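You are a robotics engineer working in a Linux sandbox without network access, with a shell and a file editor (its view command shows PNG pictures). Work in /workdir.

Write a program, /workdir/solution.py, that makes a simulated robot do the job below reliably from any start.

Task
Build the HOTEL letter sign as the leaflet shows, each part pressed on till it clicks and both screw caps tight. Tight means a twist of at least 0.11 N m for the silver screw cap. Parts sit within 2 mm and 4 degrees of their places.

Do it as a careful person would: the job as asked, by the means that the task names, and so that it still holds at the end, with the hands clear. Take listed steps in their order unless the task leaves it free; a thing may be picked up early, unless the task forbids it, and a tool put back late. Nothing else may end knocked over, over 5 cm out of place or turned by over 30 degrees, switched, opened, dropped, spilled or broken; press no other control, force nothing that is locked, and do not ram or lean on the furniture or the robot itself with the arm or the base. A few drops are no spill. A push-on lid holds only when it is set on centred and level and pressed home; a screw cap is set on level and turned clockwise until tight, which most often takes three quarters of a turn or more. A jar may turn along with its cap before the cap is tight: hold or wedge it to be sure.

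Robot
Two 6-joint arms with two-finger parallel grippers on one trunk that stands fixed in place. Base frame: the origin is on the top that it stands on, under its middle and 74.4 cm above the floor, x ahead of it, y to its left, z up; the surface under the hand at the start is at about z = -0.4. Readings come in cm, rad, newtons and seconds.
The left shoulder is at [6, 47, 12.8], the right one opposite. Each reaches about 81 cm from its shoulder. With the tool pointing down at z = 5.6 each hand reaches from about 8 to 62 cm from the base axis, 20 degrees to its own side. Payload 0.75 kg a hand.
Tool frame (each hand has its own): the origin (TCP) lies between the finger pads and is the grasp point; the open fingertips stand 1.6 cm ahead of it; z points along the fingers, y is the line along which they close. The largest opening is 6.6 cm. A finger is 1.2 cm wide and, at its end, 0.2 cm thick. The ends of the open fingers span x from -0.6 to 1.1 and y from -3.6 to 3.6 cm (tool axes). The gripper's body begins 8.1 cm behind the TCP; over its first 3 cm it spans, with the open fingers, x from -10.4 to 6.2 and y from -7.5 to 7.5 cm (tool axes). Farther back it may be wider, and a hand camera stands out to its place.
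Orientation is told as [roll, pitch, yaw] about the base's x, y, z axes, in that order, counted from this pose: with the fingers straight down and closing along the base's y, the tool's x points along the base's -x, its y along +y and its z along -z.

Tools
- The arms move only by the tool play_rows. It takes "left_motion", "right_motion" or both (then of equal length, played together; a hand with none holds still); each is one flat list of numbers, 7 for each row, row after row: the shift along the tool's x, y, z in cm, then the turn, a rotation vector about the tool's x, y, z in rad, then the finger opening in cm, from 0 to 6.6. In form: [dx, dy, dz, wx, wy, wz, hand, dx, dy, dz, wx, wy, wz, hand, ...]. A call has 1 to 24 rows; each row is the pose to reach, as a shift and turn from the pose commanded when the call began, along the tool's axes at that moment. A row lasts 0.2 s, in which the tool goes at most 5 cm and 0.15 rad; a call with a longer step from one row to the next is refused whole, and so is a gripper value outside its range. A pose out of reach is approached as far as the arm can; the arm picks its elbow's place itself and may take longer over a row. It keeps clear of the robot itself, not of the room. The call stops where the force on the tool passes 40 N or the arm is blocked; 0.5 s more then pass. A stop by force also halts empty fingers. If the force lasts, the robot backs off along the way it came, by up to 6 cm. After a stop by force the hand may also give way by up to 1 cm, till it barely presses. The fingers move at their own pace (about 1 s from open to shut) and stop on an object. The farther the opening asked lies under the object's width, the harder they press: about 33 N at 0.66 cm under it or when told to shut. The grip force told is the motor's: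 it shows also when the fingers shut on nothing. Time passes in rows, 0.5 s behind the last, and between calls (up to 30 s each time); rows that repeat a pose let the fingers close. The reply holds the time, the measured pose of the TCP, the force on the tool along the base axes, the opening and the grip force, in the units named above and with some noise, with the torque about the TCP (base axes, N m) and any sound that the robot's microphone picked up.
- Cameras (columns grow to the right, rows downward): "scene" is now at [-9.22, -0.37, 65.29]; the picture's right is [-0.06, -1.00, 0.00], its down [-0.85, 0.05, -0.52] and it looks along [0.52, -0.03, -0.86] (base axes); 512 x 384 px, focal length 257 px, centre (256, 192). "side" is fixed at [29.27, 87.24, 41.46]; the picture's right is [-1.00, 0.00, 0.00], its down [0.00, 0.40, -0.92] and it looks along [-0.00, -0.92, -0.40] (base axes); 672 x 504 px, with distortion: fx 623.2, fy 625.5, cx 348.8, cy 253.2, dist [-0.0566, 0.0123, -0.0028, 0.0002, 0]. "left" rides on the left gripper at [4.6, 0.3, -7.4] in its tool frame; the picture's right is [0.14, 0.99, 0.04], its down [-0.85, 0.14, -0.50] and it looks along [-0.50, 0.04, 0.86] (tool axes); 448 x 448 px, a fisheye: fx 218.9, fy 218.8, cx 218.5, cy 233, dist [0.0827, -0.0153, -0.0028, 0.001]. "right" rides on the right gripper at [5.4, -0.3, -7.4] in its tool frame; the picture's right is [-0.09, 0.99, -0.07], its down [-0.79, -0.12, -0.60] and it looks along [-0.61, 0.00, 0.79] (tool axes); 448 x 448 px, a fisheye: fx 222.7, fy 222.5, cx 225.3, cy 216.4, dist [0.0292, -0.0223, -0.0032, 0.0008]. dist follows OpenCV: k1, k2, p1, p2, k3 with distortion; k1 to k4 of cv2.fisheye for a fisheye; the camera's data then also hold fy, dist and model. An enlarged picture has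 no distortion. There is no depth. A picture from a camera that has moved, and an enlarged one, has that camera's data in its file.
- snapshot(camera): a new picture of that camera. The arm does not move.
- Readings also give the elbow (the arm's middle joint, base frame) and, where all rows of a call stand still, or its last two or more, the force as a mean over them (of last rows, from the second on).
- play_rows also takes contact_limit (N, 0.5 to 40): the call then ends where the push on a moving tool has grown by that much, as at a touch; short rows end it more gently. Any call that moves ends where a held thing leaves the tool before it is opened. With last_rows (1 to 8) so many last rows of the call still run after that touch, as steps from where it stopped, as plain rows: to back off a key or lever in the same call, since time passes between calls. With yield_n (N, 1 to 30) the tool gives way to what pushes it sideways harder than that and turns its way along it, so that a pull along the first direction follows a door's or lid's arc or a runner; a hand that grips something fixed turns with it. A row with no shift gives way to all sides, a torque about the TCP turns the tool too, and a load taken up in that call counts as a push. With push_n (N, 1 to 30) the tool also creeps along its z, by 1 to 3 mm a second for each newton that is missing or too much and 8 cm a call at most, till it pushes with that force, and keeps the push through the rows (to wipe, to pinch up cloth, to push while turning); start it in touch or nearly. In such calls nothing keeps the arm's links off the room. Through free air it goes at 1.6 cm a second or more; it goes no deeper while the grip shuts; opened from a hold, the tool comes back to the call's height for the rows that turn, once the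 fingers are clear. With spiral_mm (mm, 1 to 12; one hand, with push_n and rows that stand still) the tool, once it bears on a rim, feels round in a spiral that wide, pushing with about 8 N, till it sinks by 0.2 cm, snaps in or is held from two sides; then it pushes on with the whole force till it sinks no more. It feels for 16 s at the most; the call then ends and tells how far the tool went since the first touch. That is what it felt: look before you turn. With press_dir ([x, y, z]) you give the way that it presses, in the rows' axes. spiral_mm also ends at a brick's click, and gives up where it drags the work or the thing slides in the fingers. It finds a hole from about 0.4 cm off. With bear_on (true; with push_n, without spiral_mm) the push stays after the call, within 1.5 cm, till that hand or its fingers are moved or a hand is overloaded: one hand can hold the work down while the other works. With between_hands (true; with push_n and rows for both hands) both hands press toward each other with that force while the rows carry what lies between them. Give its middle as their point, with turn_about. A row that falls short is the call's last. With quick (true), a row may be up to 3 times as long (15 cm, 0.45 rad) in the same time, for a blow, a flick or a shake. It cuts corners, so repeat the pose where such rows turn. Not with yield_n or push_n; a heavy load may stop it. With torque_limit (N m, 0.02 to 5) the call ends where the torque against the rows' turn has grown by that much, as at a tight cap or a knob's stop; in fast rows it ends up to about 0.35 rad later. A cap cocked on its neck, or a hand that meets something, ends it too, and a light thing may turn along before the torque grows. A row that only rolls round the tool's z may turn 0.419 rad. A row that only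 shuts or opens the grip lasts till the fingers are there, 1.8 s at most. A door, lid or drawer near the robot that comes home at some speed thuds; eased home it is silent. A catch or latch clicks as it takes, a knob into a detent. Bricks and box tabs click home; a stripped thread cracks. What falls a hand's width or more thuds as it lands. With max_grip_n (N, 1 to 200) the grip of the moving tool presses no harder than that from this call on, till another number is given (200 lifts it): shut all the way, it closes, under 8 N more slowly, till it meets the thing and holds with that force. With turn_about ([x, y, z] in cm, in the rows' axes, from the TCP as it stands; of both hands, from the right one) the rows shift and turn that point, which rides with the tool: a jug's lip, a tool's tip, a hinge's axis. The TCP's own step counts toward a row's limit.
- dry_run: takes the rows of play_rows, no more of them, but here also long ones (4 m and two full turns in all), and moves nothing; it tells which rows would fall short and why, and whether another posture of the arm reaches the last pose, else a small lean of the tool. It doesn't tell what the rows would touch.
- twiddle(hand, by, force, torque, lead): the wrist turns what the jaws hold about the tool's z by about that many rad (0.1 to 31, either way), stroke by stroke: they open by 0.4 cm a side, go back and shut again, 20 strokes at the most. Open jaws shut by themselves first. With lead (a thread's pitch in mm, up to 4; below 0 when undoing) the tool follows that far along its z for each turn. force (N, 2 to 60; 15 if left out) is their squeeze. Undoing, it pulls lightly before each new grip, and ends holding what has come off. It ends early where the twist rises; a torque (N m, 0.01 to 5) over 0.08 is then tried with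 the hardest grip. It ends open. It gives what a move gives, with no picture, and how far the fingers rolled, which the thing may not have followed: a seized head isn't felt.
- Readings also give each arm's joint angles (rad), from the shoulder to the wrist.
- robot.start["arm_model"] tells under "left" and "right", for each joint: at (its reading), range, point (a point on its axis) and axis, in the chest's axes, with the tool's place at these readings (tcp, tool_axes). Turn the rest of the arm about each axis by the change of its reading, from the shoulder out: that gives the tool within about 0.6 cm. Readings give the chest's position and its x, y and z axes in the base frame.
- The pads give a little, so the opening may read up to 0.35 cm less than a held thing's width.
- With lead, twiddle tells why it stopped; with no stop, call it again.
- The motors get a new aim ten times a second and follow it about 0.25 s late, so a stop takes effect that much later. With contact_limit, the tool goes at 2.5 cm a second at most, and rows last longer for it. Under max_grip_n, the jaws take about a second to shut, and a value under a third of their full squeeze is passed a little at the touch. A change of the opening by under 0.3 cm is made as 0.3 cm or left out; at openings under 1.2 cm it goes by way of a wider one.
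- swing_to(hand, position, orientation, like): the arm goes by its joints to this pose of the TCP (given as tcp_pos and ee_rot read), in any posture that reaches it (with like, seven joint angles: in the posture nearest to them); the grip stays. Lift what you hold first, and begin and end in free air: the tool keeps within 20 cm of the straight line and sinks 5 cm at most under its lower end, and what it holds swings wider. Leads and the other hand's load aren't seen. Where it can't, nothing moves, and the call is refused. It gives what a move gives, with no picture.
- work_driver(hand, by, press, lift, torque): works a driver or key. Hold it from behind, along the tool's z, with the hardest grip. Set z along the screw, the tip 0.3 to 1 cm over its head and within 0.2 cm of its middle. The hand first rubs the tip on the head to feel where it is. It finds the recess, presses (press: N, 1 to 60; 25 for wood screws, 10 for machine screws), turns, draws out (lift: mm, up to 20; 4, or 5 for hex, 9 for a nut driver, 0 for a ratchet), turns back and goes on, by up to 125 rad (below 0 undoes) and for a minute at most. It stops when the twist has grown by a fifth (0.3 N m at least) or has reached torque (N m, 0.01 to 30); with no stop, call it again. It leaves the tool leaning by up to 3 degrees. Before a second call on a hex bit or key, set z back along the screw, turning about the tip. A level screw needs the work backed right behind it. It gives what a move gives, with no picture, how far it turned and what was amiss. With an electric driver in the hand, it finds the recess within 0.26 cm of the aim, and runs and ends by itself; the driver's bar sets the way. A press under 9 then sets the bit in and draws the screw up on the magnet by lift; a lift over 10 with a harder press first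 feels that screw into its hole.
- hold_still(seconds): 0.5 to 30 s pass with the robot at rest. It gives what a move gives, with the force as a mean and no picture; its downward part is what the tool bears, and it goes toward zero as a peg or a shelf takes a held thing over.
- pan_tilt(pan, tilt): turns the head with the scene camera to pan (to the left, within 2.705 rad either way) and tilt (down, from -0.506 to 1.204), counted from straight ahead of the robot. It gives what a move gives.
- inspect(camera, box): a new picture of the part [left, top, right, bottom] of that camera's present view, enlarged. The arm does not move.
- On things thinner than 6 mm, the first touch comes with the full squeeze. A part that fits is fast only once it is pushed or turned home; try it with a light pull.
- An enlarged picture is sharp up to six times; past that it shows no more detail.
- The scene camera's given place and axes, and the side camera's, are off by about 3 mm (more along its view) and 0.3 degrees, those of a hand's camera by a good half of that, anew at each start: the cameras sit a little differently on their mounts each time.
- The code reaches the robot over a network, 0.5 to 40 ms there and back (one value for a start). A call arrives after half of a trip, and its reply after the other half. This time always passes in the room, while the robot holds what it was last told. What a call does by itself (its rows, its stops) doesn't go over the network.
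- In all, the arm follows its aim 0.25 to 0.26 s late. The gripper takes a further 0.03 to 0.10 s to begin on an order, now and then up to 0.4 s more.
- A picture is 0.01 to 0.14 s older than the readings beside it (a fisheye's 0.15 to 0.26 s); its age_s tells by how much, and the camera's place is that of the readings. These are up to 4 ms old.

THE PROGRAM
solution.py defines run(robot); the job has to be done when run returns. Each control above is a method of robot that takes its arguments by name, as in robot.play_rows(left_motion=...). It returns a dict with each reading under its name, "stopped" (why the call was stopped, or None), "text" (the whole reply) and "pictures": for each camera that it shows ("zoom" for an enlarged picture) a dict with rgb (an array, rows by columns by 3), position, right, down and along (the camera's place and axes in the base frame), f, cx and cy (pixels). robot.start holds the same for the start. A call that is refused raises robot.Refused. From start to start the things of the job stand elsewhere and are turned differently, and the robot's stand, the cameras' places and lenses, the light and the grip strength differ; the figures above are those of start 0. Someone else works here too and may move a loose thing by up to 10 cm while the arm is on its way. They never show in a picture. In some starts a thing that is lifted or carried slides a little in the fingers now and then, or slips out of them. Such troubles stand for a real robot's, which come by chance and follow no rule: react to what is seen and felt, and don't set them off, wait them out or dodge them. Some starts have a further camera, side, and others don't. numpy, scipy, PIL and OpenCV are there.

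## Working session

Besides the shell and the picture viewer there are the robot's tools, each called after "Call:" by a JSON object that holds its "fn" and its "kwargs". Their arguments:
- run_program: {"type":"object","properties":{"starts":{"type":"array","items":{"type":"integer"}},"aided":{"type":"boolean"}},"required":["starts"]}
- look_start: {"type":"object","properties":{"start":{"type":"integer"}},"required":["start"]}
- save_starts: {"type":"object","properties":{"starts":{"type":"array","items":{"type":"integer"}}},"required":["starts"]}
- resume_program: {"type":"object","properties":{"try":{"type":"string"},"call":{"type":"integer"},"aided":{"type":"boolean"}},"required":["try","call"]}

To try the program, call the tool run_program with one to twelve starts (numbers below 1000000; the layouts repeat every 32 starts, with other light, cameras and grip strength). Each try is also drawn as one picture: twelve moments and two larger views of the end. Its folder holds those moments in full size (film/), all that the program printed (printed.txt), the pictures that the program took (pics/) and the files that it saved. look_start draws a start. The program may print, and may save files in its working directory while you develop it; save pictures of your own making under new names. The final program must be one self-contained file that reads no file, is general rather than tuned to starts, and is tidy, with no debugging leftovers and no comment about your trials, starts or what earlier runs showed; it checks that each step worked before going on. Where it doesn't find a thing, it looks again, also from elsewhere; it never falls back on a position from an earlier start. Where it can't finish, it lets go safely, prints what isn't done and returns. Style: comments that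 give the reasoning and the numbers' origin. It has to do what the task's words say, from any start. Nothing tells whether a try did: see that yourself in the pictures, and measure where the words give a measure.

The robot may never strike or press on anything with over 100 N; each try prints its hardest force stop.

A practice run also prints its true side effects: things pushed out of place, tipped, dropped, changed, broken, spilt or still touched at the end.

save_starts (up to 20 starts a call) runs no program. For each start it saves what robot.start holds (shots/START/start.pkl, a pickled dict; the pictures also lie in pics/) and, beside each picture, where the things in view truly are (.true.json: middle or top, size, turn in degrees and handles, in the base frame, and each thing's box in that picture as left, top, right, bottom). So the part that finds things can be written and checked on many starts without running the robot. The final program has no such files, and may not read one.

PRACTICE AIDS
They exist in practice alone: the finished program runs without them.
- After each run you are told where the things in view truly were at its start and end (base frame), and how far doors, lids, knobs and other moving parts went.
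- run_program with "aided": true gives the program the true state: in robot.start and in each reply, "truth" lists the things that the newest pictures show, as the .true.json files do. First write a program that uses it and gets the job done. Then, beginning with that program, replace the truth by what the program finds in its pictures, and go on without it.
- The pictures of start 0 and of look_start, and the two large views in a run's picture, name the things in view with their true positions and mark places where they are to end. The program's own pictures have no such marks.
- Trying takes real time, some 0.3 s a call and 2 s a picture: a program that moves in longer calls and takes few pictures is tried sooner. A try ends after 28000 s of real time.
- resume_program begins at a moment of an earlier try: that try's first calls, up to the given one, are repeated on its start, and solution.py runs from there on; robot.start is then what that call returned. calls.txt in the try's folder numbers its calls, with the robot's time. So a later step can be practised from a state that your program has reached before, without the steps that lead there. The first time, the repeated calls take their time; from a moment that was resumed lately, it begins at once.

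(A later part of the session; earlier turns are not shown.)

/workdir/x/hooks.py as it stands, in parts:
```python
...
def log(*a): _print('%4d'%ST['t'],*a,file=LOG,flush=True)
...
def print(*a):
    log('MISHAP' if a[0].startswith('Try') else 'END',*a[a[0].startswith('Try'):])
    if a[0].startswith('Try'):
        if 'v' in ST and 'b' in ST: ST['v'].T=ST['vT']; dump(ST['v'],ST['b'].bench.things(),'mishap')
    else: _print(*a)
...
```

Call:
{"fn": "run_program", "kwargs": {"starts": [38,43,44,45,46,47,48,49,50,51,52,53]}}

```text
start 38: the program ran to its end; ended at 1419 s after 823 calls; force stops 1, the hardest at 40 N; side effects: none; picture: runs/024_start38/film.png
truly, at the start (base frame, cm): grey light module middle [48.8, 32.0, 0.9], turned -147.0 degrees; grey light module middle [49.8, 21.6, 1.0], turned 167.0 degrees; grey light module middle [50.1, 10.6, 1.0], turned -61.0 degrees; grey light module middle [47.4, 7.7, 0.9], turned -147.0 degrees; grey light module middle [53.0, -6.0, 0.9], turned 121.0 degrees; white letter h block middle [41.5, 5.1, 1.6], turned -162.0 degrees; white letter o block middle [41.3, 21.9, 1.6], turned -124.0 degrees; white letter t block middle [41.5, 13.5, 1.6], turned -91.0 degrees; white letter e block middle [45.1, -2.3, 1.6], turned -72.0 degrees; white letter l block middle [30.5, 34.2, 1.6], turned 14.0 degrees; yellow letter h face middle [47.2, -34.2, 0.8], turned -179.0 degrees; yellow letter o face middle [42.9, -12.3, 0.8], turned 88.0 degrees; yellow letter t face middle [45.8, -24.0, 0.8], turned 22.0 degrees; yellow letter e face middle [28.4, -39.5, 0.8], turned -174.0 degrees; yellow letter l face middle [36.9, -40.1, 0.8], turned -89.0 degrees; red light bar middle [50.3, -19.7,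 1.1], turned 89.0 degrees
truly, at the end (base frame, cm): grey light module middle [29.8, -4.4, 1.7], turned -84.0 degrees; grey light module middle [28.9, 5.1, 1.7], turned -85.0 degrees; grey light module middle [28.2, 12.8, 1.7], turned 95.0 degrees; grey light module middle [31.1, -18.0, 1.7], turned 95.0 degrees; grey light module middle [30.4, -10.3, 1.7], turned 95.0 degrees; white letter h block middle [28.4, 11.0, 2.8], turned -84.0 degrees; white letter o block middle [29.1, 3.3, 2.8], turned -84.0 degrees; white letter t block middle [29.8, -4.4, 2.8], turned -84.0 degrees; white letter e block middle [30.5, -12.1, 2.8], turned -84.0 degrees; white letter l block middle [31.2, -19.8, 2.8], turned -84.0 degrees; yellow letter h face middle [28.4, 11.0, 4.2], turned -84.0 degrees; yellow letter o face middle [29.1, 3.3, 4.2], turned -84.0 degrees; yellow letter t face middle [29.8, -4.4, 4.2], turned -83.0 degrees; yellow letter e face middle [30.5, -12.1, 4.2], turned -84.0 degrees; yellow letter l face middle [31.2, -19.8, 4.2], turned -84.0 degrees; red light bar middle [23.7, -5.0, 1.8], turned 95.0 degrees
The sign is built.

start 43: the program ran to its end; ended at 1526 s after 840 calls; force stops 0; side effects: none; picture: runs/024_start43/film.png
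truly, at the start (base frame, cm): grey light module middle [39.6, 31.6, 0.1], turned 160.0 degrees; grey light module middle [50.1, 12.2, 1.1], turned 71.0 degrees; grey light module middle [50.5, 7.2, 1.1], turned -56.0 degrees; grey light module middle [51.5, -13.3, 0.9], turned -110.0 degrees; grey light module middle [49.9, -5.5, 1.1], turned 41.0 degrees; white letter h block middle [43.6, -0.5, 1.6], turned 76.0 degrees; white letter o block middle [42.3, -9.0, 1.6], turned 165.0 degrees; white letter t block middle [53.4, 30.1, 0.8], turned -63.0 degrees; white letter e block middle [43.7, 8.3, 1.6], turned 87.0 degrees; white letter l block middle [44.4, 17.5, 1.6], turned 20.0 degrees; yellow letter h face middle [42.1, -16.9, 0.8], turned 89.0 degrees; yellow letter o face middle [47.1, -41.4, 0.8], turned 26.0 degrees; yellow letter t face middle [24.8, -37.8, 0.8], turned 141.0 degrees; yellow letter e face middle [41.9, -24.9, 0.8], turned 76.0 degrees; yellow letter l face middle [33.0, -36.7, 0.8], turned 24.0 degrees; red light bar middle [51.4, -25.5, 1.2], turned 84.0 degrees
truly, at the end (base frame, cm): grey light module middle [30.4, -8.6, 1.7], turned 88.0 degrees; grey light module middle [30.8, 7.7, 1.8], turned -92.0 degrees; grey light module middle [30.1, -21.5, 1.7], turned -92.0 degrees; grey light module middle [30.3, -14.2, 1.7], turned 89.0 degrees; grey light module middle [30.7, 0.4, 1.7], turned 88.0 degrees; white letter h block middle [30.8, 6.0, 2.8], turned -92.0 degrees; white letter o block middle [30.6, -1.3, 2.8], turned 88.0 degrees; white letter t block middle [30.4, -8.6, 2.8], turned -92.0 degrees; white letter e block middle [30.2, -16.0, 2.8], turned -91.0 degrees; white letter l block middle [30.0, -23.3, 2.8],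 turned -92.0 degrees; yellow letter h face middle [30.8, 6.0, 4.0], turned -92.0 degrees; yellow letter o face middle [30.6, -1.3, 4.0], turned 88.0 degrees; yellow letter t face middle [30.4, -8.6, 4.0], turned -92.0 degrees; yellow letter e face middle [30.2, -16.0, 4.0], turned -91.0 degrees; yellow letter l face middle [30.0, -23.3, 4.0], turned -92.0 degrees; red light bar middle [24.6, -8.5, 1.8], turned 88.0 degrees
The sign is built.

start 44: the program ran to its end; ended at 1470 s after 1061 calls; force stops 0; side effects: none; picture: runs/024_start44/film.png
truly, at the start (base frame, cm): grey light module middle [45.6, 40.6, 0.2], turned -43.0 degrees; grey light module middle [45.4, 25.3, 1.2], turned -71.0 degrees; grey light module middle [45.8, 17.1, 1.2], turned 133.0 degrees; grey light module middle [49.4, 9.3, 1.2], turned -40.0 degrees; grey light module middle [46.3, 1.8, 1.2], turned -30.0 degrees; white letter h block middle [38.7, 8.2, 1.8], turned 93.0 degrees; white letter o block middle [36.0, 34.2, 1.8], turned 85.0 degrees; white letter t block middle [37.1, 16.7, 1.8], turned 166.0 degrees; white letter e block middle [38.6, 0.4, 1.8], turned 95.0 degrees; white letter l block middle [37.0, 26.6, 1.8], turned 103.0 degrees; yellow letter h face middle [38.8, -30.6, 1.0], turned 137.0 degrees; yellow letter o face middle [39.3, -9.0, 1.0], turned 163.0 degrees; yellow letter t face middle [41.7, -40.9, 0.5], turned 70.0 degrees; yellow letter e face middle [21.5, -36.0, 1.0], turned -122.0 degrees; yellow letter l face middle [42.1, -20.9, 1.0], turned 159.0 degrees; red light bar middle [50.6, -12.9, 1.3], turned 100.0 degrees
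truly, at the end (base frame, cm): grey light module middle [27.3, -1.2, 1.9], turned 96.0 degrees; grey light module middle [26.4, 8.2, 1.9], turned 95.0 degrees; grey light module middle [25.7, 15.7, 1.9], turned -84.0 degrees; grey light module middle [28.5, -14.4, 1.9], turned 96.0 degrees; grey light module middle [27.8, -6.9, 2.0], turned -84.0 degrees; white letter h block middle [25.9, 13.9, 3.0], turned 97.0 degrees; white letter o block middle [26.6, 6.4, 3.0], turned 97.0 degrees; white letter t block middle [27.3, -1.2, 3.0], turned -84.0 degrees; white letter e block middle [28.0, -8.7, 3.0], turned -84.0 degrees; white letter l block middle [28.7, -16.2, 3.0], turned -83.0 degrees; yellow letter h face middle [25.9, 13.9, 4.3], turned 97.0 degrees; yellow letter o face middle [26.6, 6.4, 4.3], turned -83.0 degrees; yellow letter t face middle [27.3, -1.2, 4.3], turned -84.0 degrees; yellow letter e face middle [28.0, -8.7, 4.3], turned -83.0 degrees; yellow letter l face middle [28.7, -16.2, 4.3], turned -83.0 degrees; red light bar middle [21.3, -1.7, 2.0], turned -85.0 degrees
Not done: cap 2

start 45: the program ran to its end; ended at 1537 s after 894 calls; force stops 0; side effects: none; picture: runs/024_start45/film.png
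truly, at the start (base frame, cm): grey light module middle [44.7, 33.4, 0.5], turned 132.0 degrees; grey light module middle [46.3, 16.6, 1.5], turned 163.0 degrees; grey light module middle [50.1, -1.1, 1.4], turned 65.0 degrees; grey light module middle [51.1, -14.2, 1.4], turned -173.0 degrees; grey light module middle [48.9, -5.4, 1.4], turned -175.0 degrees; white letter h block middle [41.1, 1.4, 2.1], turned 81.0 degrees; white letter o block middle [40.1, -6.6, 2.1], turned -134.0 degrees; white letter t block middle [33.4, 32.8, 1.7], turned 158.0 degrees; white letter e block middle [42.9, 10.3, 2.1], turned -155.0 degrees; white letter l block middle [30.7, 22.7, 2.1], turned 65.0 degrees; yellow letter h face middle [21.9, -41.6, 1.3], turned -87.0 degrees; yellow letter o face middle [33.7, -40.2, 1.3], turned -177.0 degrees; yellow letter t face middle [40.6, -14.6, 1.3], turned 120.0 degrees; yellow letter e face middle [41.0, -22.7, 1.3], turned 92.0 degrees; yellow letter l face middle [40.1, -31.7, 1.3], turned -170.0 degrees; red light bar middle [47.7, -22.9, 1.6], turned 95.0 degrees
truly, at the end (base frame, cm): grey light module middle [27.2, 2.2, 2.2], turned 93.0 degrees; grey light module middle [26.8, 9.6, 2.2], turned -87.0 degrees; grey light module middle [28.1, -12.6, 2.2], turned 94.0 degrees; grey light module middle [27.8, -7.0, 2.2], turned -87.0 degrees; grey light module middle [28.5, -20.0, 2.2], turned 94.0 degrees; white letter h block middle [26.9, 7.8, 3.2], turned -87.0 degrees; white letter o block middle [27.3, 0.4, 3.2], turned 94.0 degrees; white letter t block middle [27.8, -7.0, 3.2], turned -86.0 degrees; white letter e block middle [28.2, -14.4, 3.2], turned -86.0 degrees; white letter l block middle [28.6, -21.8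, 3.2], turned -86.0 degrees; yellow letter h face middle [26.9, 7.8, 4.5], turned -87.0 degrees; yellow letter o face middle [27.3, 0.4, 4.5], turned 94.0 degrees; yellow letter t face middle [27.8, -7.0, 4.5], turned -86.0 degrees; yellow letter e face middle [28.2, -14.4, 4.5], turned -85.0 degrees; yellow letter l face middle [28.6, -21.8, 4.5], turned -85.0 degrees; red light bar middle [21.9, -7.3, 2.3], turned 93.0 degrees
The sign is built.

start 46: the program ran to its end; ended at 1564 s after 895 calls; force stops 0; side effects: none; picture: runs/024_start46/film.png
truly, at the start (base frame, cm): grey light module middle [48.2, 31.8, 1.1], turned 24.0 degrees; grey light module middle [46.9, 15.3, 1.1], turned 77.0 degrees; grey light module middle [50.6, 6.3, 1.1], turned 24.0 degrees; grey light module middle [48.4, 0.4, 1.1], turned -9.0 degrees; grey light module middle [50.5, -5.4, 1.1], turned -137.0 degrees; white letter h block middle [38.9, 4.4, 1.7], turned -87.0 degrees; white letter o block middle [39.2, -3.4, 1.7], turned -77.0 degrees; white letter t block middle [38.7, 13.1, 1.7], turned 107.0 degrees; white letter e block middle [37.0, 21.7, 1.7], turned 19.0 degrees; white letter l block middle [40.7, 29.8, 1.7], turned 68.0 degrees; yellow letter h face middle [44.6, -41.0, 0.9], turned 57.0 degrees; yellow letter o face middle [42.0, -29.4, 0.9], turned 127.0 degrees; yellow letter t face middle [43.8, -18.7, 0.9], turned 99.0 degrees; yellow letter e face middle [34.2, -44.6, 0.6], turned 153.0 degrees; yellow letter l face middle [40.5, -12.2, 0.9], turned -93.0 degrees; red light bar middle [51.1, -20.7, 1.2], turned 85.0 degrees
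truly, at the end (base frame, cm): grey light module middle [27.8, 4.2, 1.8], turned -84.0 degrees; grey light module middle [27.0, 11.7, 1.8], turned -84.0 degrees; grey light module middle [28.8, -5.2, 1.8], turned 97.0 degrees; grey light module middle [29.4, -11.0, 1.8], turned 96.0 degrees; grey light module middle [30.3, -18.5, 1.8], turned -84.0 degrees; white letter h block middle [27.2, 9.9, 2.9], turned -84.0 degrees; white letter o block middle [28.0, 2.4, 2.9], turned -84.0 degrees; white letter t block middle [28.8, -5.2, 2.9], turned -83.0 degrees; white letter e block middle [29.6, -12.8, 2.9], turned -84.0 degrees; white letter l block middle [30.4, -20.3, 2.9], turned -84.0 degrees; yellow letter h face middle [27.2, 9.9, 4.2], turned -84.0 degrees; yellow letter o face middle [28.0, 2.4, 4.2], turned 96.0 degrees; yellow letter t face middle [28.8, -5.2, 4.2], turned -83.0 degrees; yellow letter e face middle [29.6, -12.8, 4.2], turned -84.0 degrees; yellow letter l face middle [30.4, -20.3, 4.2], turned -84.0 degrees; red light bar middle [22.8, -5.8, 1.9], turned -84.0 degrees
The sign is built.

start 47: the program ran to its end; ended at 1506 s after 880 calls; force stops 1, the hardest at 42 N; side effects: none; picture: runs/024_start47/film.png
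truly, at the start (base frame, cm): grey light module middle [42.2, 31.5, 0.9], turned -102.0 degrees; grey light module middle [45.6, 15.0, 0.9], turned -145.0 degrees; grey light module middle [43.0, 12.7, 0.9], turned 7.0 degrees; grey light module middle [43.7, -19.9, 0.9], turned 12.0 degrees; grey light module middle [41.8, 18.1, 0.9], turned -74.0 degrees; white letter h block middle [37.5, 5.8, 1.5], turned 174.0 degrees; white letter o block middle [37.8, -2.1, 1.5], turned 89.0 degrees; white letter t block middle [35.5, 32.9, 1.5], turned -25.0 degrees; white letter e block middle [50.1, 25.0, 1.1], turned 2.0 degrees; white letter l block middle [32.7, 19.3, 1.5], turned 152.0 degrees; yellow letter h face middle [42.5, -45.8, -0.1], turned -26.0 degrees; yellow letter o face middle [37.4, -11.2, 0.7], turned -140.0 degrees; yellow letter t face middle [37.6, -18.4, 0.7], turned 95.0 degrees; yellow letter e face middle [30.7, -43.0, 0.4], turned 174.0 degrees; yellow letter l face middle [37.8, -35.9, 0.7], turned -98.0 degrees; red light bar middle [47.8, -17.3, 1.1], turned 103.0 degrees
truly, at the end (base frame, cm): grey light module middle [23.6, 13.7, 1.6], turned -87.0 degrees; grey light module middle [24.9, -8.6, 1.6], turned -87.0 degrees; grey light module middle [24.6, -3.0, 1.6], turned -87.0 degrees; grey light module middle [25.4, -16.1, 1.6], turned -87.0 degrees; grey light module middle [24.0, 6.2, 1.6], turned 93.0 degrees; white letter h block middle [23.7, 11.9, 2.7], turned -87.0 degrees; white letter o block middle [24.2, 4.5, 2.7], turned 92.0 degrees; white letter t block middle [24.6, -3.0, 2.7], turned -87.0 degrees; white letter e block middle [25.0, -10.4, 2.7], turned -88.0 degrees; white letter l block middle [25.5, -17.9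, 2.7], turned -87.0 degrees; yellow letter h face middle [23.7, 11.9, 4.0], turned 93.0 degrees; yellow letter o face middle [24.2, 4.5, 4.0], turned 92.0 degrees; yellow letter t face middle [24.6, -3.0, 4.0], turned -87.0 degrees; yellow letter e face middle [25.0, -10.4, 4.0], turned -88.0 degrees; yellow letter l face middle [25.5, -17.9, 4.0], turned -87.0 degrees; red light bar middle [18.7, -3.3, 1.7], turned -87.0 degrees
The sign is built.

start 48: the program ran to its end; ended at 1542 s after 843 calls; force stops 0; side effects: none; picture: runs/024_start48/film.png
truly, at the start (base frame, cm): grey light module middle [48.9, 31.1, 1.4], turned -82.0 degrees; grey light module middle [48.4, 16.7, 1.5], turned -170.0 degrees; grey light module middle [46.3, 9.0, 1.4], turned -22.0 degrees; grey light module middle [44.8, 18.1, 1.4], turned -10.0 degrees; grey light module middle [51.5, 7.1, 1.4], turned -84.0 degrees; white letter h block middle [42.3, 25.5, 2.1], turned 171.0 degrees; white letter o block middle [41.6, 5.1, 2.1], turned 56.0 degrees; white letter t block middle [43.5, -1.9, 2.1], turned 105.0 degrees; white letter e block middle [38.9, 37.3, 1.2], turned -99.0 degrees; white letter l block middle [41.0, 13.0, 2.1], turned 71.0 degrees; yellow letter h face middle [49.9, -36.2, 1.3], turned -33.0 degrees; yellow letter o face middle [43.3, -9.8, 1.3], turned -49.0 degrees; yellow letter t face middle [44.5, -27.7, 1.3], turned -26.0 degrees; yellow letter e face middle [34.1, -43.6, 0.9], turned -107.0 degrees; yellow letter l face middle [42.4, -19.7, 1.3], turned -86.0 degrees; red light bar middle [51.4, -19.5, 1.6], turned 114.0 degrees
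truly, at the end (base frame, cm): grey light module middle [30.4, -3.8, 2.2], turned 94.0 degrees; grey light module middle [29.2, 12.5, 2.2], turned 94.0 degrees; grey light module middle [31.4, -16.7, 2.2], turned 95.0 degrees; grey light module middle [29.8, 5.2, 2.2], turned -86.0 degrees; grey light module middle [30.8, -9.4, 2.2], turned 95.0 degrees; white letter h block middle [29.3, 10.8, 3.2], turned -85.0 degrees; white letter o block middle [29.9, 3.5, 3.2], turned 95.0 degrees; white letter t block middle [30.4, -3.8, 3.2], turned -85.0 degrees; white letter e block middle [31.0, -11.1, 3.2], turned -84.0 degrees; white letter l block middle [31.5, -18.4, 3.2], turned -85.0 degrees; yellow letter h face middle [29.3, 10.8, 4.5], turned 95.0 degrees; yellow letter o face middle [29.9, 3.5, 4.5], turned -85.0 degrees; yellow letter t face middle [30.4, -3.8, 4.5], turned -85.0 degrees; yellow letter e face middle [31.0, -11.1, 4.5], turned -84.0 degrees; yellow letter l face middle [31.5, -18.4, 4.5], turned -85.0 degrees; red light bar middle [24.6, -4.2, 2.3], turned 94.0 degrees
The sign is built.

start 49: the program ran to its end; ended at 1366 s after 779 calls; force stops 0; side effects: none; picture: runs/024_start49/film.png
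truly, at the start (base frame, cm): grey light module middle [47.3, 25.3, 1.1], turned -53.0 degrees; grey light module middle [48.7, 17.3, 1.1], turned -100.0 degrees; grey light module middle [48.0, 12.1, 1.1], turned -137.0 degrees; grey light module middle [47.9, 5.2, 1.1], turned -44.0 degrees; grey light module middle [49.7, -8.8, 1.1], turned 166.0 degrees; white letter h block middle [39.9, 3.0, 1.7], turned 2.0 degrees; white letter o block middle [41.7, -4.9, 1.7], turned -91.0 degrees; white letter t block middle [42.8, 34.7, 1.3], turned -104.0 degrees; white letter e block middle [39.9, 21.8, 1.7], turned 53.0 degrees; white letter l block middle [40.4, 11.6, 1.7], turned 104.0 degrees; yellow letter h face middle [33.1, -45.1, 0.6], turned 145.0 degrees; yellow letter o face middle [47.9, -39.7, 0.9], turned 95.0 degrees; yellow letter t face middle [20.0, -35.3, 0.9], turned -115.0 degrees; yellow letter e face middle [40.2, -14.9, 0.9], turned -82.0 degrees; yellow letter l face middle [39.4, -23.0, 0.9], turned 98.0 degrees; red light bar middle [48.3, -22.0, 1.2], turned 97.0 degrees
truly, at the end (base frame, cm): grey light module middle [27.6, 3.7, 1.8], turned -88.0 degrees; grey light module middle [27.4, 11.2, 1.8], turned -88.0 degrees; grey light module middle [28.1, -11.4, 1.8], turned -87.0 degrees; grey light module middle [27.9, -5.6, 1.8], turned -88.0 degrees; grey light module middle [28.4, -18.9, 1.8], turned 92.0 degrees; white letter h block middle [27.4, 9.4, 2.9], turned -87.0 degrees; white letter o block middle [27.7, 1.9, 2.9], turned -88.0 degrees; white letter t block middle [27.9, -5.6, 2.9], turned -88.0 degrees; white letter e block middle [28.2, -13.2, 2.9], turned -87.0 degrees; white letter l block middle [28.4, -20.7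, 2.9], turned -87.0 degrees; yellow letter h face middle [27.4, 9.4, 4.2], turned 93.0 degrees; yellow letter o face middle [27.7, 1.9, 4.2], turned 92.0 degrees; yellow letter t face middle [27.9, -5.6, 4.2], turned -87.0 degrees; yellow letter e face middle [28.2, -13.2, 4.2], turned -86.0 degrees; yellow letter l face middle [28.4, -20.7, 4.2], turned -87.0 degrees; red light bar middle [21.9, -5.8, 1.9], turned 92.0 degrees
The sign is built.

start 50: the program ran to its end; ended at 1374 s after 775 calls; force stops 0; side effects: none; picture: runs/024_start50/film.png
truly, at the start (base frame, cm): grey light module middle [38.2, 33.0, 1.0], turned -1.0 degrees; grey light module middle [50.5, 24.0, 1.1], turned 106.0 degrees; grey light module middle [50.9, 16.5, 1.0], turned -58.0 degrees; grey light module middle [49.5, 7.0, 1.1], turned -126.0 degrees; grey light module middle [52.4, -2.0, 1.0], turned 142.0 degrees; white letter h block middle [47.0, 35.6, 1.7], turned -151.0 degrees; white letter o block middle [42.5, 1.3, 1.7], turned 44.0 degrees; white letter t block middle [42.3, 8.7, 1.7], turned -90.0 degrees; white letter e block middle [37.4, 40.9, 1.3], turned -1.0 degrees; white letter l block middle [42.3, 18.3, 1.7], turned 13.0 degrees; yellow letter h face middle [44.1, -24.1, 0.9], turned 14.0 degrees; yellow letter o face middle [43.8, -15.3, 0.9], turned -94.0 degrees; yellow letter t face middle [22.2, -29.2, 0.9], turned -10.0 degrees; yellow letter e face middle [43.4, -8.0, 0.9], turned 92.0 degrees; yellow letter l face middle [46.7, -35.4, 0.9], turned -153.0 degrees; red light bar middle [50.3, -15.5, 1.2], turned 89.0 degrees
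truly, at the end (base frame, cm): grey light module middle [30.0, -12.6, 1.7], turned 90.0 degrees; grey light module middle [30.2, 17.3, 1.7], turned -90.0 degrees; grey light module middle [30.1, 0.6, 1.7], turned -91.0 degrees; grey light module middle [30.2, 9.9, 1.7], turned -91.0 degrees; grey light module middle [30.0, -5.1, 1.7], turned 90.0 degrees; white letter h block middle [30.2, 15.6, 2.8], turned -89.0 degrees; white letter o block middle [30.2, 8.1, 2.8], turned 90.0 degrees; white letter t block middle [30.1, 0.6, 2.8], turned -90.0 degrees; white letter e block middle [30.0, -6.9, 2.8], turned -89.0 degrees; white letter l block middle [30.0, -14.4, 2.8], turned -89.0 degrees; yellow letter h face middle [30.2, 15.6, 4.1], turned 91.0 degrees; yellow letter o face middle [30.2, 8.1, 4.1], turned 91.0 degrees; yellow letter t face middle [30.1, 0.6, 4.1], turned -90.0 degrees; yellow letter e face middle [30.0, -6.9, 4.1], turned -89.0 degrees; yellow letter l face middle [30.0, -14.4, 4.1], turned -88.0 degrees; red light bar middle [24.1, 0.6, 1.9], turned -90.0 degrees
The sign is built.

start 51: the program ran to its end; ended at 878 s after 658 calls; force stops 2, the hardest at 57 N; side effects: none; picture: runs/024_start51/film.png
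truly, at the start (base frame, cm): grey light module middle [43.7, 40.0, 0.6], turned 138.0 degrees; grey light module middle [44.2, 22.4, 1.5], turned 132.0 degrees; grey light module middle [47.8, 16.8, 1.5], turned -49.0 degrees; grey light module middle [46.9, 5.1, 1.5], turned -4.0 degrees; grey light module middle [49.7, -2.1, 1.5], turned 35.0 degrees; white letter h block middle [39.3, 16.6, 2.2], turned -135.0 degrees; white letter o block middle [40.1, -0.7, 2.2], turned 100.0 degrees; white letter t block middle [38.3, 8.3, 2.2], turned 82.0 degrees; white letter e block middle [51.0, 30.3, 2.0], turned -65.0 degrees; white letter l block middle [31.8, 28.3, 2.2], turned 13.0 degrees; yellow letter h face middle [41.2, -18.6, 1.3], turned 68.0 degrees; yellow letter o face middle [39.7, -9.9, 1.3], turned 77.0 degrees; yellow letter t face middle [21.6, -33.5, 1.3], turned 16.0 degrees; yellow letter e face middle [39.3, -25.3, 1.3], turned -114.0 degrees; yellow letter l face middle [39.4, -35.8, 1.3], turned 119.0 degrees; red light bar middle [48.7, -15.8, 1.4], turned 84.0 degrees
truly, at the end (base frame, cm): grey light module middle [25.7, 15.5, 2.2], turned 94.0 degrees; grey light module middle [26.7, -1.7, 2.2], turned -86.0 degrees; grey light module middle [47.8, 16.8, 1.5], turned -49.0 degrees; grey light module middle [46.9, 5.1, 1.5], turned -4.0 degrees; grey light module middle [49.7, -2.1, 1.5], turned 35.0 degrees; white letter h block middle [39.3, 16.6, 2.2], turned -135.0 degrees; white letter o block middle [40.1, -0.7, 2.2], turned 100.0 degrees; white letter t block middle [38.3, 8.3, 2.2], turned 82.0 degrees; white letter e block middle [51.0, 30.3, 2.0], turned -65.0 degrees; white letter l block middle [31.8, 28.3, 2.2], turned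 13.0 degrees; yellow letter h face middle [41.2, -18.6, 1.3], turned 68.0 degrees; yellow letter o face middle [39.6, -9.9, 1.3], turned 77.0 degrees; yellow letter t face middle [21.6, -33.5, 1.3], turned 16.0 degrees; yellow letter e face middle [39.3, -25.3, 1.3], turned -114.0 degrees; yellow letter l face middle [39.4, -35.8, 1.3], turned 119.0 degrees; red light bar middle [48.7, -15.8, 1.4], turned 84.0 degrees
Not done: module 2, module 4, module 5, block 1, block 2, block 3, block 4, block 5, face 1, face 2, face 3, face 4, face 5, bar 1, cap 1, cap 2

start 52: the program ran to its end; ended at 1560 s after 880 calls; force stops 0; side effects: none; picture: runs/024_start52/film.png
truly, at the start (base frame, cm): grey light module middle [26.2, 37.0, 0.2], turned 86.0 degrees; grey light module middle [41.2, 21.2, 1.0], turned 26.0 degrees; grey light module middle [43.3, 12.2, 1.0], turned -116.0 degrees; grey light module middle [44.8, 7.3, 1.0], turned 176.0 degrees; grey light module middle [42.1, 16.6, 1.0], turned -112.0 degrees; white letter h block middle [34.4, 7.0, 1.6], turned -87.0 degrees; white letter o block middle [26.0, 28.7, 1.6], turned -149.0 degrees; white letter t block middle [37.6, 36.0, 1.6], turned -148.0 degrees; white letter e block middle [33.1, 16.7, 1.6], turned 20.0 degrees; white letter l block middle [35.1, -1.1, 1.6], turned 87.0 degrees; yellow letter h face middle [35.8, -9.2, 0.8], turned 96.0 degrees; yellow letter o face middle [37.0, -18.0, 0.8], turned 64.0 degrees; yellow letter t face middle [42.3, -39.3, 0.6], turned 31.0 degrees; yellow letter e face middle [24.1, -42.1, 0.5], turned 125.0 degrees; yellow letter l face middle [25.1, -33.0, 0.8], turned -5.0 degrees; red light bar middle [45.8, -16.2,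 0.9], turned 97.0 degrees
truly, at the end (base frame, cm): grey light module middle [23.0, -2.0, 1.7], turned 94.0 degrees; grey light module middle [22.3, 7.2, 1.7], turned 94.0 degrees; grey light module middle [21.7, 14.6, 1.7], turned 95.0 degrees; grey light module middle [24.1, -15.1, 1.7], turned -85.0 degrees; grey light module middle [23.5, -7.7, 1.7], turned -85.0 degrees; white letter h block middle [21.8, 12.9, 2.8], turned -85.0 degrees; white letter o block middle [22.4, 5.4, 2.8], turned -85.0 degrees; white letter t block middle [23.0, -2.0, 2.8], turned -86.0 degrees; white letter e block middle [23.6, -9.4, 2.8], turned -86.0 degrees; white letter l block middle [24.2, -16.8, 2.8], turned -86.0 degrees; yellow letter h face middle [21.8, 12.9, 4.1], turned 95.0 degrees; yellow letter o face middle [22.4, 5.4, 4.1], turned 95.0 degrees; yellow letter t face middle [23.0, -2.0, 4.1], turned -86.0 degrees; yellow letter e face middle [23.6, -9.4, 4.1], turned -85.0 degrees; yellow letter l face middle [24.2, -16.8, 4.1], turned -86.0 degrees; red light bar middle [17.1, -2.5, 1.8], turned -85.0 degrees
The sign is built.

start 53: the program ran to its end; ended at 1367 s after 1011 calls; force stops 0; side effects: none; picture: runs/024_start53/film.png
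truly, at the start (base frame, cm): grey light module middle [35.1, 25.4, 1.3], turned -76.0 degrees; grey light module middle [47.5, 16.6, 1.3], turned 136.0 degrees; grey light module middle [45.9, 9.5, 1.3], turned 43.0 degrees; grey light module middle [34.6, -22.4, 1.3], turned 175.0 degrees; grey light module middle [46.2, -5.1, 1.3], turned -141.0 degrees; white letter h block middle [39.7, 1.6, 1.9], turned 89.0 degrees; white letter o block middle [40.2, -6.5, 1.9], turned 26.0 degrees; white letter t block middle [50.0, 34.3, 1.4], turned 127.0 degrees; white letter e block middle [38.5, 18.9, 1.9], turned 97.0 degrees; white letter l block middle [36.9, 11.4, 1.9], turned -102.0 degrees; yellow letter h face middle [17.4, -37.5, 1.0], turned -173.0 degrees; yellow letter o face middle [37.9, -15.3, 1.1], turned 84.0 degrees; yellow letter t face middle [43.4, -23.9, 1.1], turned -163.0 degrees; yellow letter e face middle [46.2, -46.1, 0.8], turned -68.0 degrees; yellow letter l face middle [36.4, -40.1, 1.1], turned -93.0 degrees; red light bar middle [49.0, -20.4, 1.4], turned 94.0 degrees
truly, at the end (base frame, cm): grey light module middle [26.4, 2.1, 2.0], turned -89.0 degrees; grey light module middle [26.6, -7.1, 2.0], turned 92.0 degrees; grey light module middle [26.1, 9.5, 2.0], turned 91.0 degrees; grey light module middle [27.0, -20.2, 2.0], turned -88.0 degrees; grey light module middle [26.8, -12.8, 2.0], turned -89.0 degrees; white letter h block middle [26.2, 7.7, 3.1], turned -89.0 degrees; white letter o block middle [26.4, 0.3, 3.1], turned -88.0 degrees; white letter t block middle [26.6, -7.1, 3.1], turned -87.0 degrees; white letter e block middle [26.8, -14.5, 3.1], turned -88.0 degrees; white letter l block middle [27.0, -22.0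, 3.1], turned -87.0 degrees; yellow letter h face middle [17.3, -37.5, 1.0], turned -175.0 degrees; yellow letter o face middle [26.4, 0.3, 4.4], turned 92.0 degrees; yellow letter t face middle [26.6, -7.1, 4.4], turned -87.0 degrees; yellow letter e face middle [26.8, -14.5, 4.4], turned -87.0 degrees; yellow letter l face middle [27.0, -22.0, 4.4], turned -87.0 degrees; red light bar middle [49.0, -20.4, 1.4], turned 94.0 degrees
Not done: face 1, bar 1, cap 1, cap 2
```

```bash
cd /workdir; cat > ms <<'EOF'
#!/bin/bash
# ms RUN: mishap summary per start
for d in /workdir/runs/$1_*; do echo -n "${d##*start}: "; grep -E 'MISHAP|Traceback' $d/log.txt | sed -E 's/^ *([0-9]+) MISHAP (the )?(part )?/\1 /; s/stopped in row [0-9]+ \(([lr])[a-z]+ hand\): the /\1:/; s/force on the tool passed its limit at //; s/[;(].*//' | head -${N:-9} | cut -c1-30 | tr '\n' '|'; echo; done
EOF
chmod +x ms; ./ms 024; ./seg 024_start53 1020 1367 'MOVE|MISH' | head -12; echo; ./seg 024_start44 1200 1500 'MOVE|MISH|SURV' | head -14
```

```text
38: 437 r:40 N |481 fingers don't get round th|
43: 
44: 668 a fitted part has come loo|964 fingers didn't get the par|1022 isn't in its seat|1252 isn't where it was|1266 isn't where it was|1279 isn't where it was|1292 isn't where it was|1297 there is no way to grasp |1297 there is no way to grasp |
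45: 550 isn't where it was|841 isn't in its seat|1476 l:held thing left the too|1504 l:held thing left the too|
46: 350 fingers didn't get the par|390 there is no way to grasp t|
47: 381 r:held thing left the tool|572 isn't where it was|984 r:held thing left the tool|1194 l:42 N |
48: 
49: 599 isn't where it was|
50: 676 a fitted part has come loo|
51: 74 isn't in its seat|88 isn't in its seat|94 has to come out again|185 isn't where it was|207 isn't where it was|235 isn't where it was|254 isn't where it was|350 isn't where it was|377 isn't where it was|
52: 982 fingers don't get round th|
53: 737 isn't in its seat|751 isn't in its seat|758 has to come out again|881 there is no way to grasp t|897 isn't where it was|913 isn't where it was|932 there is no way to grasp t|983 isn't where it was|1031 isn't where it was|
1020 MOVE face H left [28.11 -2.43 7.28] -> [38.53 13.14 4.3] stage lean 67 50 w 1.84 cost 21.0 wall 1283
1031 MISHAP the part isn't where it was
1081 MISHAP a part is nowhere to be seen
1089 MOVE face H right [17.35 -36.55 2.76] -> [38.48 1.26 .92] stage lean 20 20 w 1.84 cost 5.8 wall 1384
1097 MOVE face H right [18.21 -37.51 2.12] -> [38.48 1.26 .92] stage lean 41 30 w 1.84 cost 7.0 wall 1393
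1101 MISHAP there is no way to grasp the face
1109 MISHAP there is no way to grasp the face
1146 MOVE face H left [28.05 -2.42 7.28] -> [38.53 13.14 4.3] stage lean 67 50 w 1.84 cost 21.0 wall 1472
1159 MISHAP the part isn't where it was
1197 MOVE face H left [28.03 -2.36 7.3] -> [38.53 13.14 4.3] stage lean 67 50 w 1.84 cost 21.0 wall 1537
1209 MISHAP the part isn't where it was
1246 MOVE face H left [28.78 -2.31 7.18] -> [38.53 13.14 4.3] stage lean 66 50 w 1.84 cost 20.8 wall 1601

1246 MOVE cap left [34.85 63.6 .7] -> [38.63 29.64 1.16] stage lean 40 50 w 2.12 cost 4.0 wall 1720
1252 MISHAP the part isn't where it was
1257 #132 SURVEY missing [('cap' '')] scale .962 [24.9 -1.77 1.5]
1257 #133 SURVEY missing [] scale .962 [24.9 -1.77 1.5]
1257 MOVE cap left [34.91 63.67 .7] -> [38.23 34.31 1.16] stage lean 40 50 w 2.12 cost 3.7 wall 1743
1266 MISHAP the part isn't where it was
1271 #135 SURVEY missing [('cap' '')] scale .962 [24.9 -1.77 1.5]
1271 #136 SURVEY missing [] scale .962 [24.9 -1.77 1.5]
1271 MOVE cap left [32.9 60.83 .7] -> [38.63 29.64 1.16] stage lean 40 50 w 2.12 cost 4.5 wall 1764
1279 MISHAP the part isn't where it was
1284 #138 SURVEY missing [('cap' '')] scale .962 [24.9 -1.77 1.5]
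1284 #139 SURVEY missing [] scale .962 [24.9 -1.77 1.5]
1284 MOVE cap left [32.9 60.83 .7] -> [32.16 33.04 1.16] stage lean 40 50 w 2.12 cost 4.4 wall 1785
1292 MISHAP the part isn't where it was
```

```bash
cd /workdir && ./lg 024_start44 'MOVE cap|SURV|nowhere' | cut -c1-90 | sed -n '1,8p;18,26p'; ls runs/024_start44/*survey* | head -3; python3 -c "
import cv2,glob
im=cv2.imread(sorted(glob.glob('runs/024_start44/*survey*'))[0]); print(im.shape); cv2.imwrite('v/a.png',cv2.resize(im,None,fx=.8,fy=.8,interpolation=cv2.INTER_AREA))"
```

```text
 5 #1 SURVEY missing [] scale .962 [24.96 -1.76 1.5]
 675 #79 SURVEY missing [] scale .962 [24.92 -1.87 1.5]
 971 #113 SURVEY missing [] scale .962 [24.91 -1.85 1.5]
1030 #119 SURVEY missing [] scale .962 [24.89 -1.87 1.5]
1048 MOVE cap left [13.2 10.83 .3] -> [18.45 18.53 2.22] seat lean 0 0 w 2.12 cost .1 wall
1246 MOVE cap left [34.85 63.6 .7] -> [38.63 29.64 1.16] stage lean 40 50 w 2.12 cost 4.0 
1257 #132 SURVEY missing [('cap' '')] scale .962 [24.9 -1.77 1.5]
1257 #133 SURVEY missing [] scale .962 [24.9 -1.77 1.5]
1297 #143 SURVEY missing [('cap' '')] scale .962 [24.9 -1.77 1.5]
1297 #144 SURVEY missing [('cap' '')] scale .962 [24.9 -1.77 1.5]
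1312 #146 SURVEY missing [] scale .962 [24.9 -1.77 1.5]
1312 MOVE cap right [21.44 8.52 3.4] -> [40.54 -8.11 1.16] stage lean 20 20 w 2.12 cost 4.
1331 #148 SURVEY missing [] scale .962 [24.89 -1.76 1.5]
1331 MOVE cap right [26.75 .29 5] -> [22.5 -23.02 2.22] seat lean 0 0 w 2.12 cost .1 wall 
1357 #151 SURVEY missing [] scale .962 [24.89 -1.76 1.5]
1357 MOVE cap left [26.94 .43 5.27] -> [37.24 -3.56 1.16] stage lean 28 30 w 2.12 cost 3.4
1363 MOVE cap left [27.38 .68 5.34] -> [37.24 -3.56 1.16] stage lean 46 40 w 2.12 cost 4.6
runs/024_start44/001survey.jpg
runs/024_start44/079survey.jpg
runs/024_start44/113survey.jpg
(831, 1901, 3)
```

View /workdir/v/a.png

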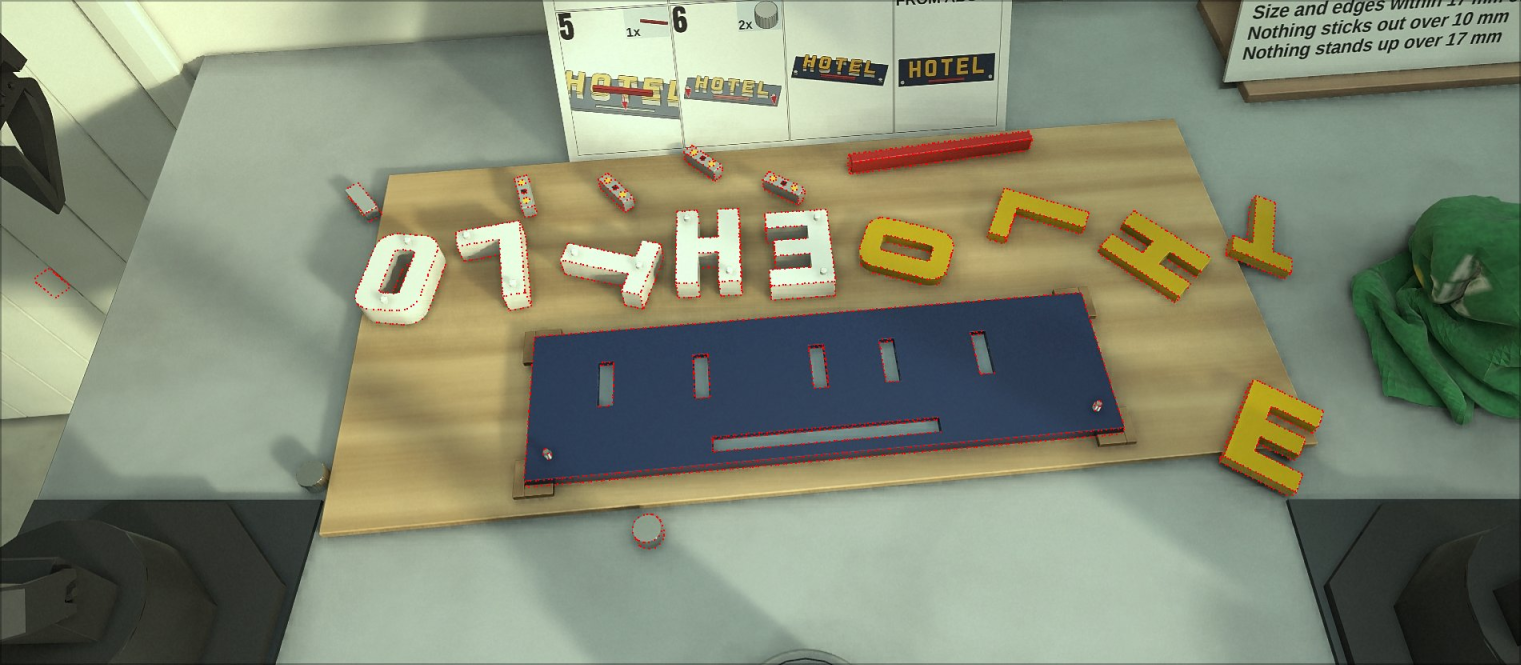

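```bash
cd /workdir && ./seg 024_start53 875 990 'MOVE|MISH|SURV|part' | head -20; echo; ./seg 024_start51 40 260 'MOVE|MISH|SURV|part|STANDS|HEARD' | head -42; ./lg 024_start51 'limit' | cut -c1-100; python3 -c "
import cv2,glob,numpy as np
a=cv2.imread(sorted(glob.glob('runs/024_start53/*survey*'))[0]); b=cv2.imread(sorted(glob.glob('runs/024_start51/*survey*'))[3]); cv2.imwrite('v/a.png',np.hstack([a[-720:,-600:],b[:720,300:1200]]))"
```

```text
 881 MISHAP there is no way to grasp the face
 888 #107 SURVEY missing [] scale .966 [26.4 -7.17 1.51]
 888 MOVE face H right [17.36 -36.57 2.74] -> [38.48 1.26 .92] stage lean 20 20 w 1.84 cost 5.8 wall 1073
 897 #108 look .94/741 [-.05 -.09 .03] part .51 [.83 -.92 -.48 .01 -.43 -.01] 
 897 MISHAP the part isn't where it was
 904 #109 SURVEY missing [] scale .966 [26.4 -7.17 1.51]
 904 MOVE face H right [17.35 -36.55 2.76] -> [38.48 1.26 .92] stage lean 20 20 w 1.84 cost 5.8 wall 1099
 913 #110 look .94/726 [.01 0 .03] part .40 [.59 -.45 -.96 -.09 .33 -.02] 
 913 MISHAP the part isn't where it was
 920 #111 SURVEY missing [] scale .966 [26.4 -7.17 1.51]
 920 MOVE face H right [17.36 -36.56 2.74] -> [38.48 1.26 .92] stage lean 20 20 w 1.84 cost 5.8 wall 1124
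 929 #112 look .94/737 [-.03 -.01 .02] part .60 [.85 -.86 -1.15 .01 -.33 -.01] 
 929 MOVE face H right [18.21 -37.42 1.59] -> [38.48 1.26 .92] stage lean 38 30 w 1.84 cost 6.9 wall 1132
 932 #113 look .92/747 [.02 .01 .02] part .89 [.07 -.57 -.96 .01 .3 .01] 
 932 MISHAP there is no way to grasp the face
 940 #114 SURVEY missing [('face' 'H')] scale .966 [26.4 -7.17 1.51]
 940 #115 SURVEY missing [('face' 'H')] scale .966 [26.4 -7.17 1.51]
 953 #117 SURVEY missing [('face' 'H')] scale .966 [26.4 -7.17 1.51]
 956 #119 SURVEY missing [('face' 'H')] scale .966 [26.4 -7.17 1.51]
 961 #121 SURVEY missing [('face' 'H')] scale .966 [26.4 -7.17 1.51]

 42 MOVE module left [43.84 40.43 .24] -> [25.81 15.68 1.71] seat lean 0 0 w 1.20 cost .2 wall 97
 52 #8 look .98/234 [-.11 .11 .17] part .83 [-.1 .06 -0 0 -0 .01] [1 -.38 0 0]
 74 #12 look .93/227 [.02 .02 -.02] STANDS .61 [-.09 .14 -.14 -.01 -0 0]
 74 MISHAP the part isn't in its seat
 81 #13 SURVEY missing [] scale .996 [25.53 -1.74 1.5]
 88 #14 look .93/261 [.05 .09 .02] STANDS .56 [-.07 -.03 -.02 .01 -0 -.01]
 88 MISHAP the part isn't in its seat
 94 #15 SURVEY missing [] scale .996 [25.53 -1.74 1.5]
 94 MISHAP the part has to come out again
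 94 #16 SURVEY missing [] scale .996 [25.53 -1.74 1.5]
 94 MOVE module left [44.46 22.71 1.1] -> [26.93 -1.65 1.72] seat lean 0 0 w 1.20 cost .5 wall 173
 109 #17 look .89/695 [-.26 .1 -.11] part .82 [-.1 -.11 -0 -0 -0 .02] [1 -.99 0 0]
 142 #21 look .95/440 [0 -.01 -0] STANDS .97 [.03 .05 .08 .01 -0 -0]
 149 HEARD snap None [.9 -.1 21.9]
 152 MOVE module left [25.86 15.9 1.82] -> [11.63 3 .15] stage lean 13 30 w 3.99 cost 1.0 wall 247
 158 #22 look .89/1053 [.06 .04 -.04] part .86 [-.04 -.06 .02 -.09 -.05 -0] [1 -.38 0 -1]
 179 MOVE module left [47.23 5.28 1.1] -> [26.31 7.94 1.72] seat lean 10 10 w 3.99 cost 1.8 wall 273
 185 #25 look .89/1049 [.01 .01 .16] part .42 [-.03 .02 -0 0 -0 -0] [1 -1 0 -.27]
 185 MISHAP the part isn't where it was
 194 #26 SURVEY missing [] scale .996 [25.52 -1.73 1.5]
 194 MOVE module left [47.23 5.28 1.1] -> [26.29 7.95 1.71] seat lean 10 10 w 3.99 cost 1.8 wall 294
 207 #27 look .90/1034 [-.01 .01 -.1] part .48 [-.04 .02 -.02 0 -0 0] [1 -1 0 -.36]
 207 MISHAP the part isn't where it was
 216 #28 SURVEY missing [] scale .996 [25.52 -1.73 1.5]
 216 MOVE module left [48.11 17.14 1.1] -> [25.78 15.71 1.71] seat lean 10 10 w 1.20 cost 2.8 wall 327
 235 #29 look .89/783 [-.13 -0 -.01] part .39 [-.08 -.07 -0 -0 -0 .02] [1 -1 0 0]
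 235 MISHAP the part isn't where it was
 243 #30 SURVEY missing [] scale .996 [25.52 -1.73 1.5]
 243 MOVE module left [48.1 17.14 1.1] -> [25.78 15.71 1.71] seat lean 10 10 w 1.20 cost 2.8 wall 353
 254 #31 look .89/782 [-.06 .05 .01] part .42 [-.08 -.07 -0 -0 -0 .01] [1 -.9 0 0]
 254 MISHAP the part isn't where it was
 566 HEARD None stopped in row 4 (left hand): the force on the tool passed its limit at 57 N (the re
 566 MISHAP stopped in row 4 (left hand): the force on the tool passed its limit at 57 N (the readin
 724 HEARD None stopped in row 6 (left hand): the force on the tool passed its limit at 52 N (the re
 724 MISHAP stopped in row 6 (left hand): the force on the tool passed its limit at 52 N (the readin
```

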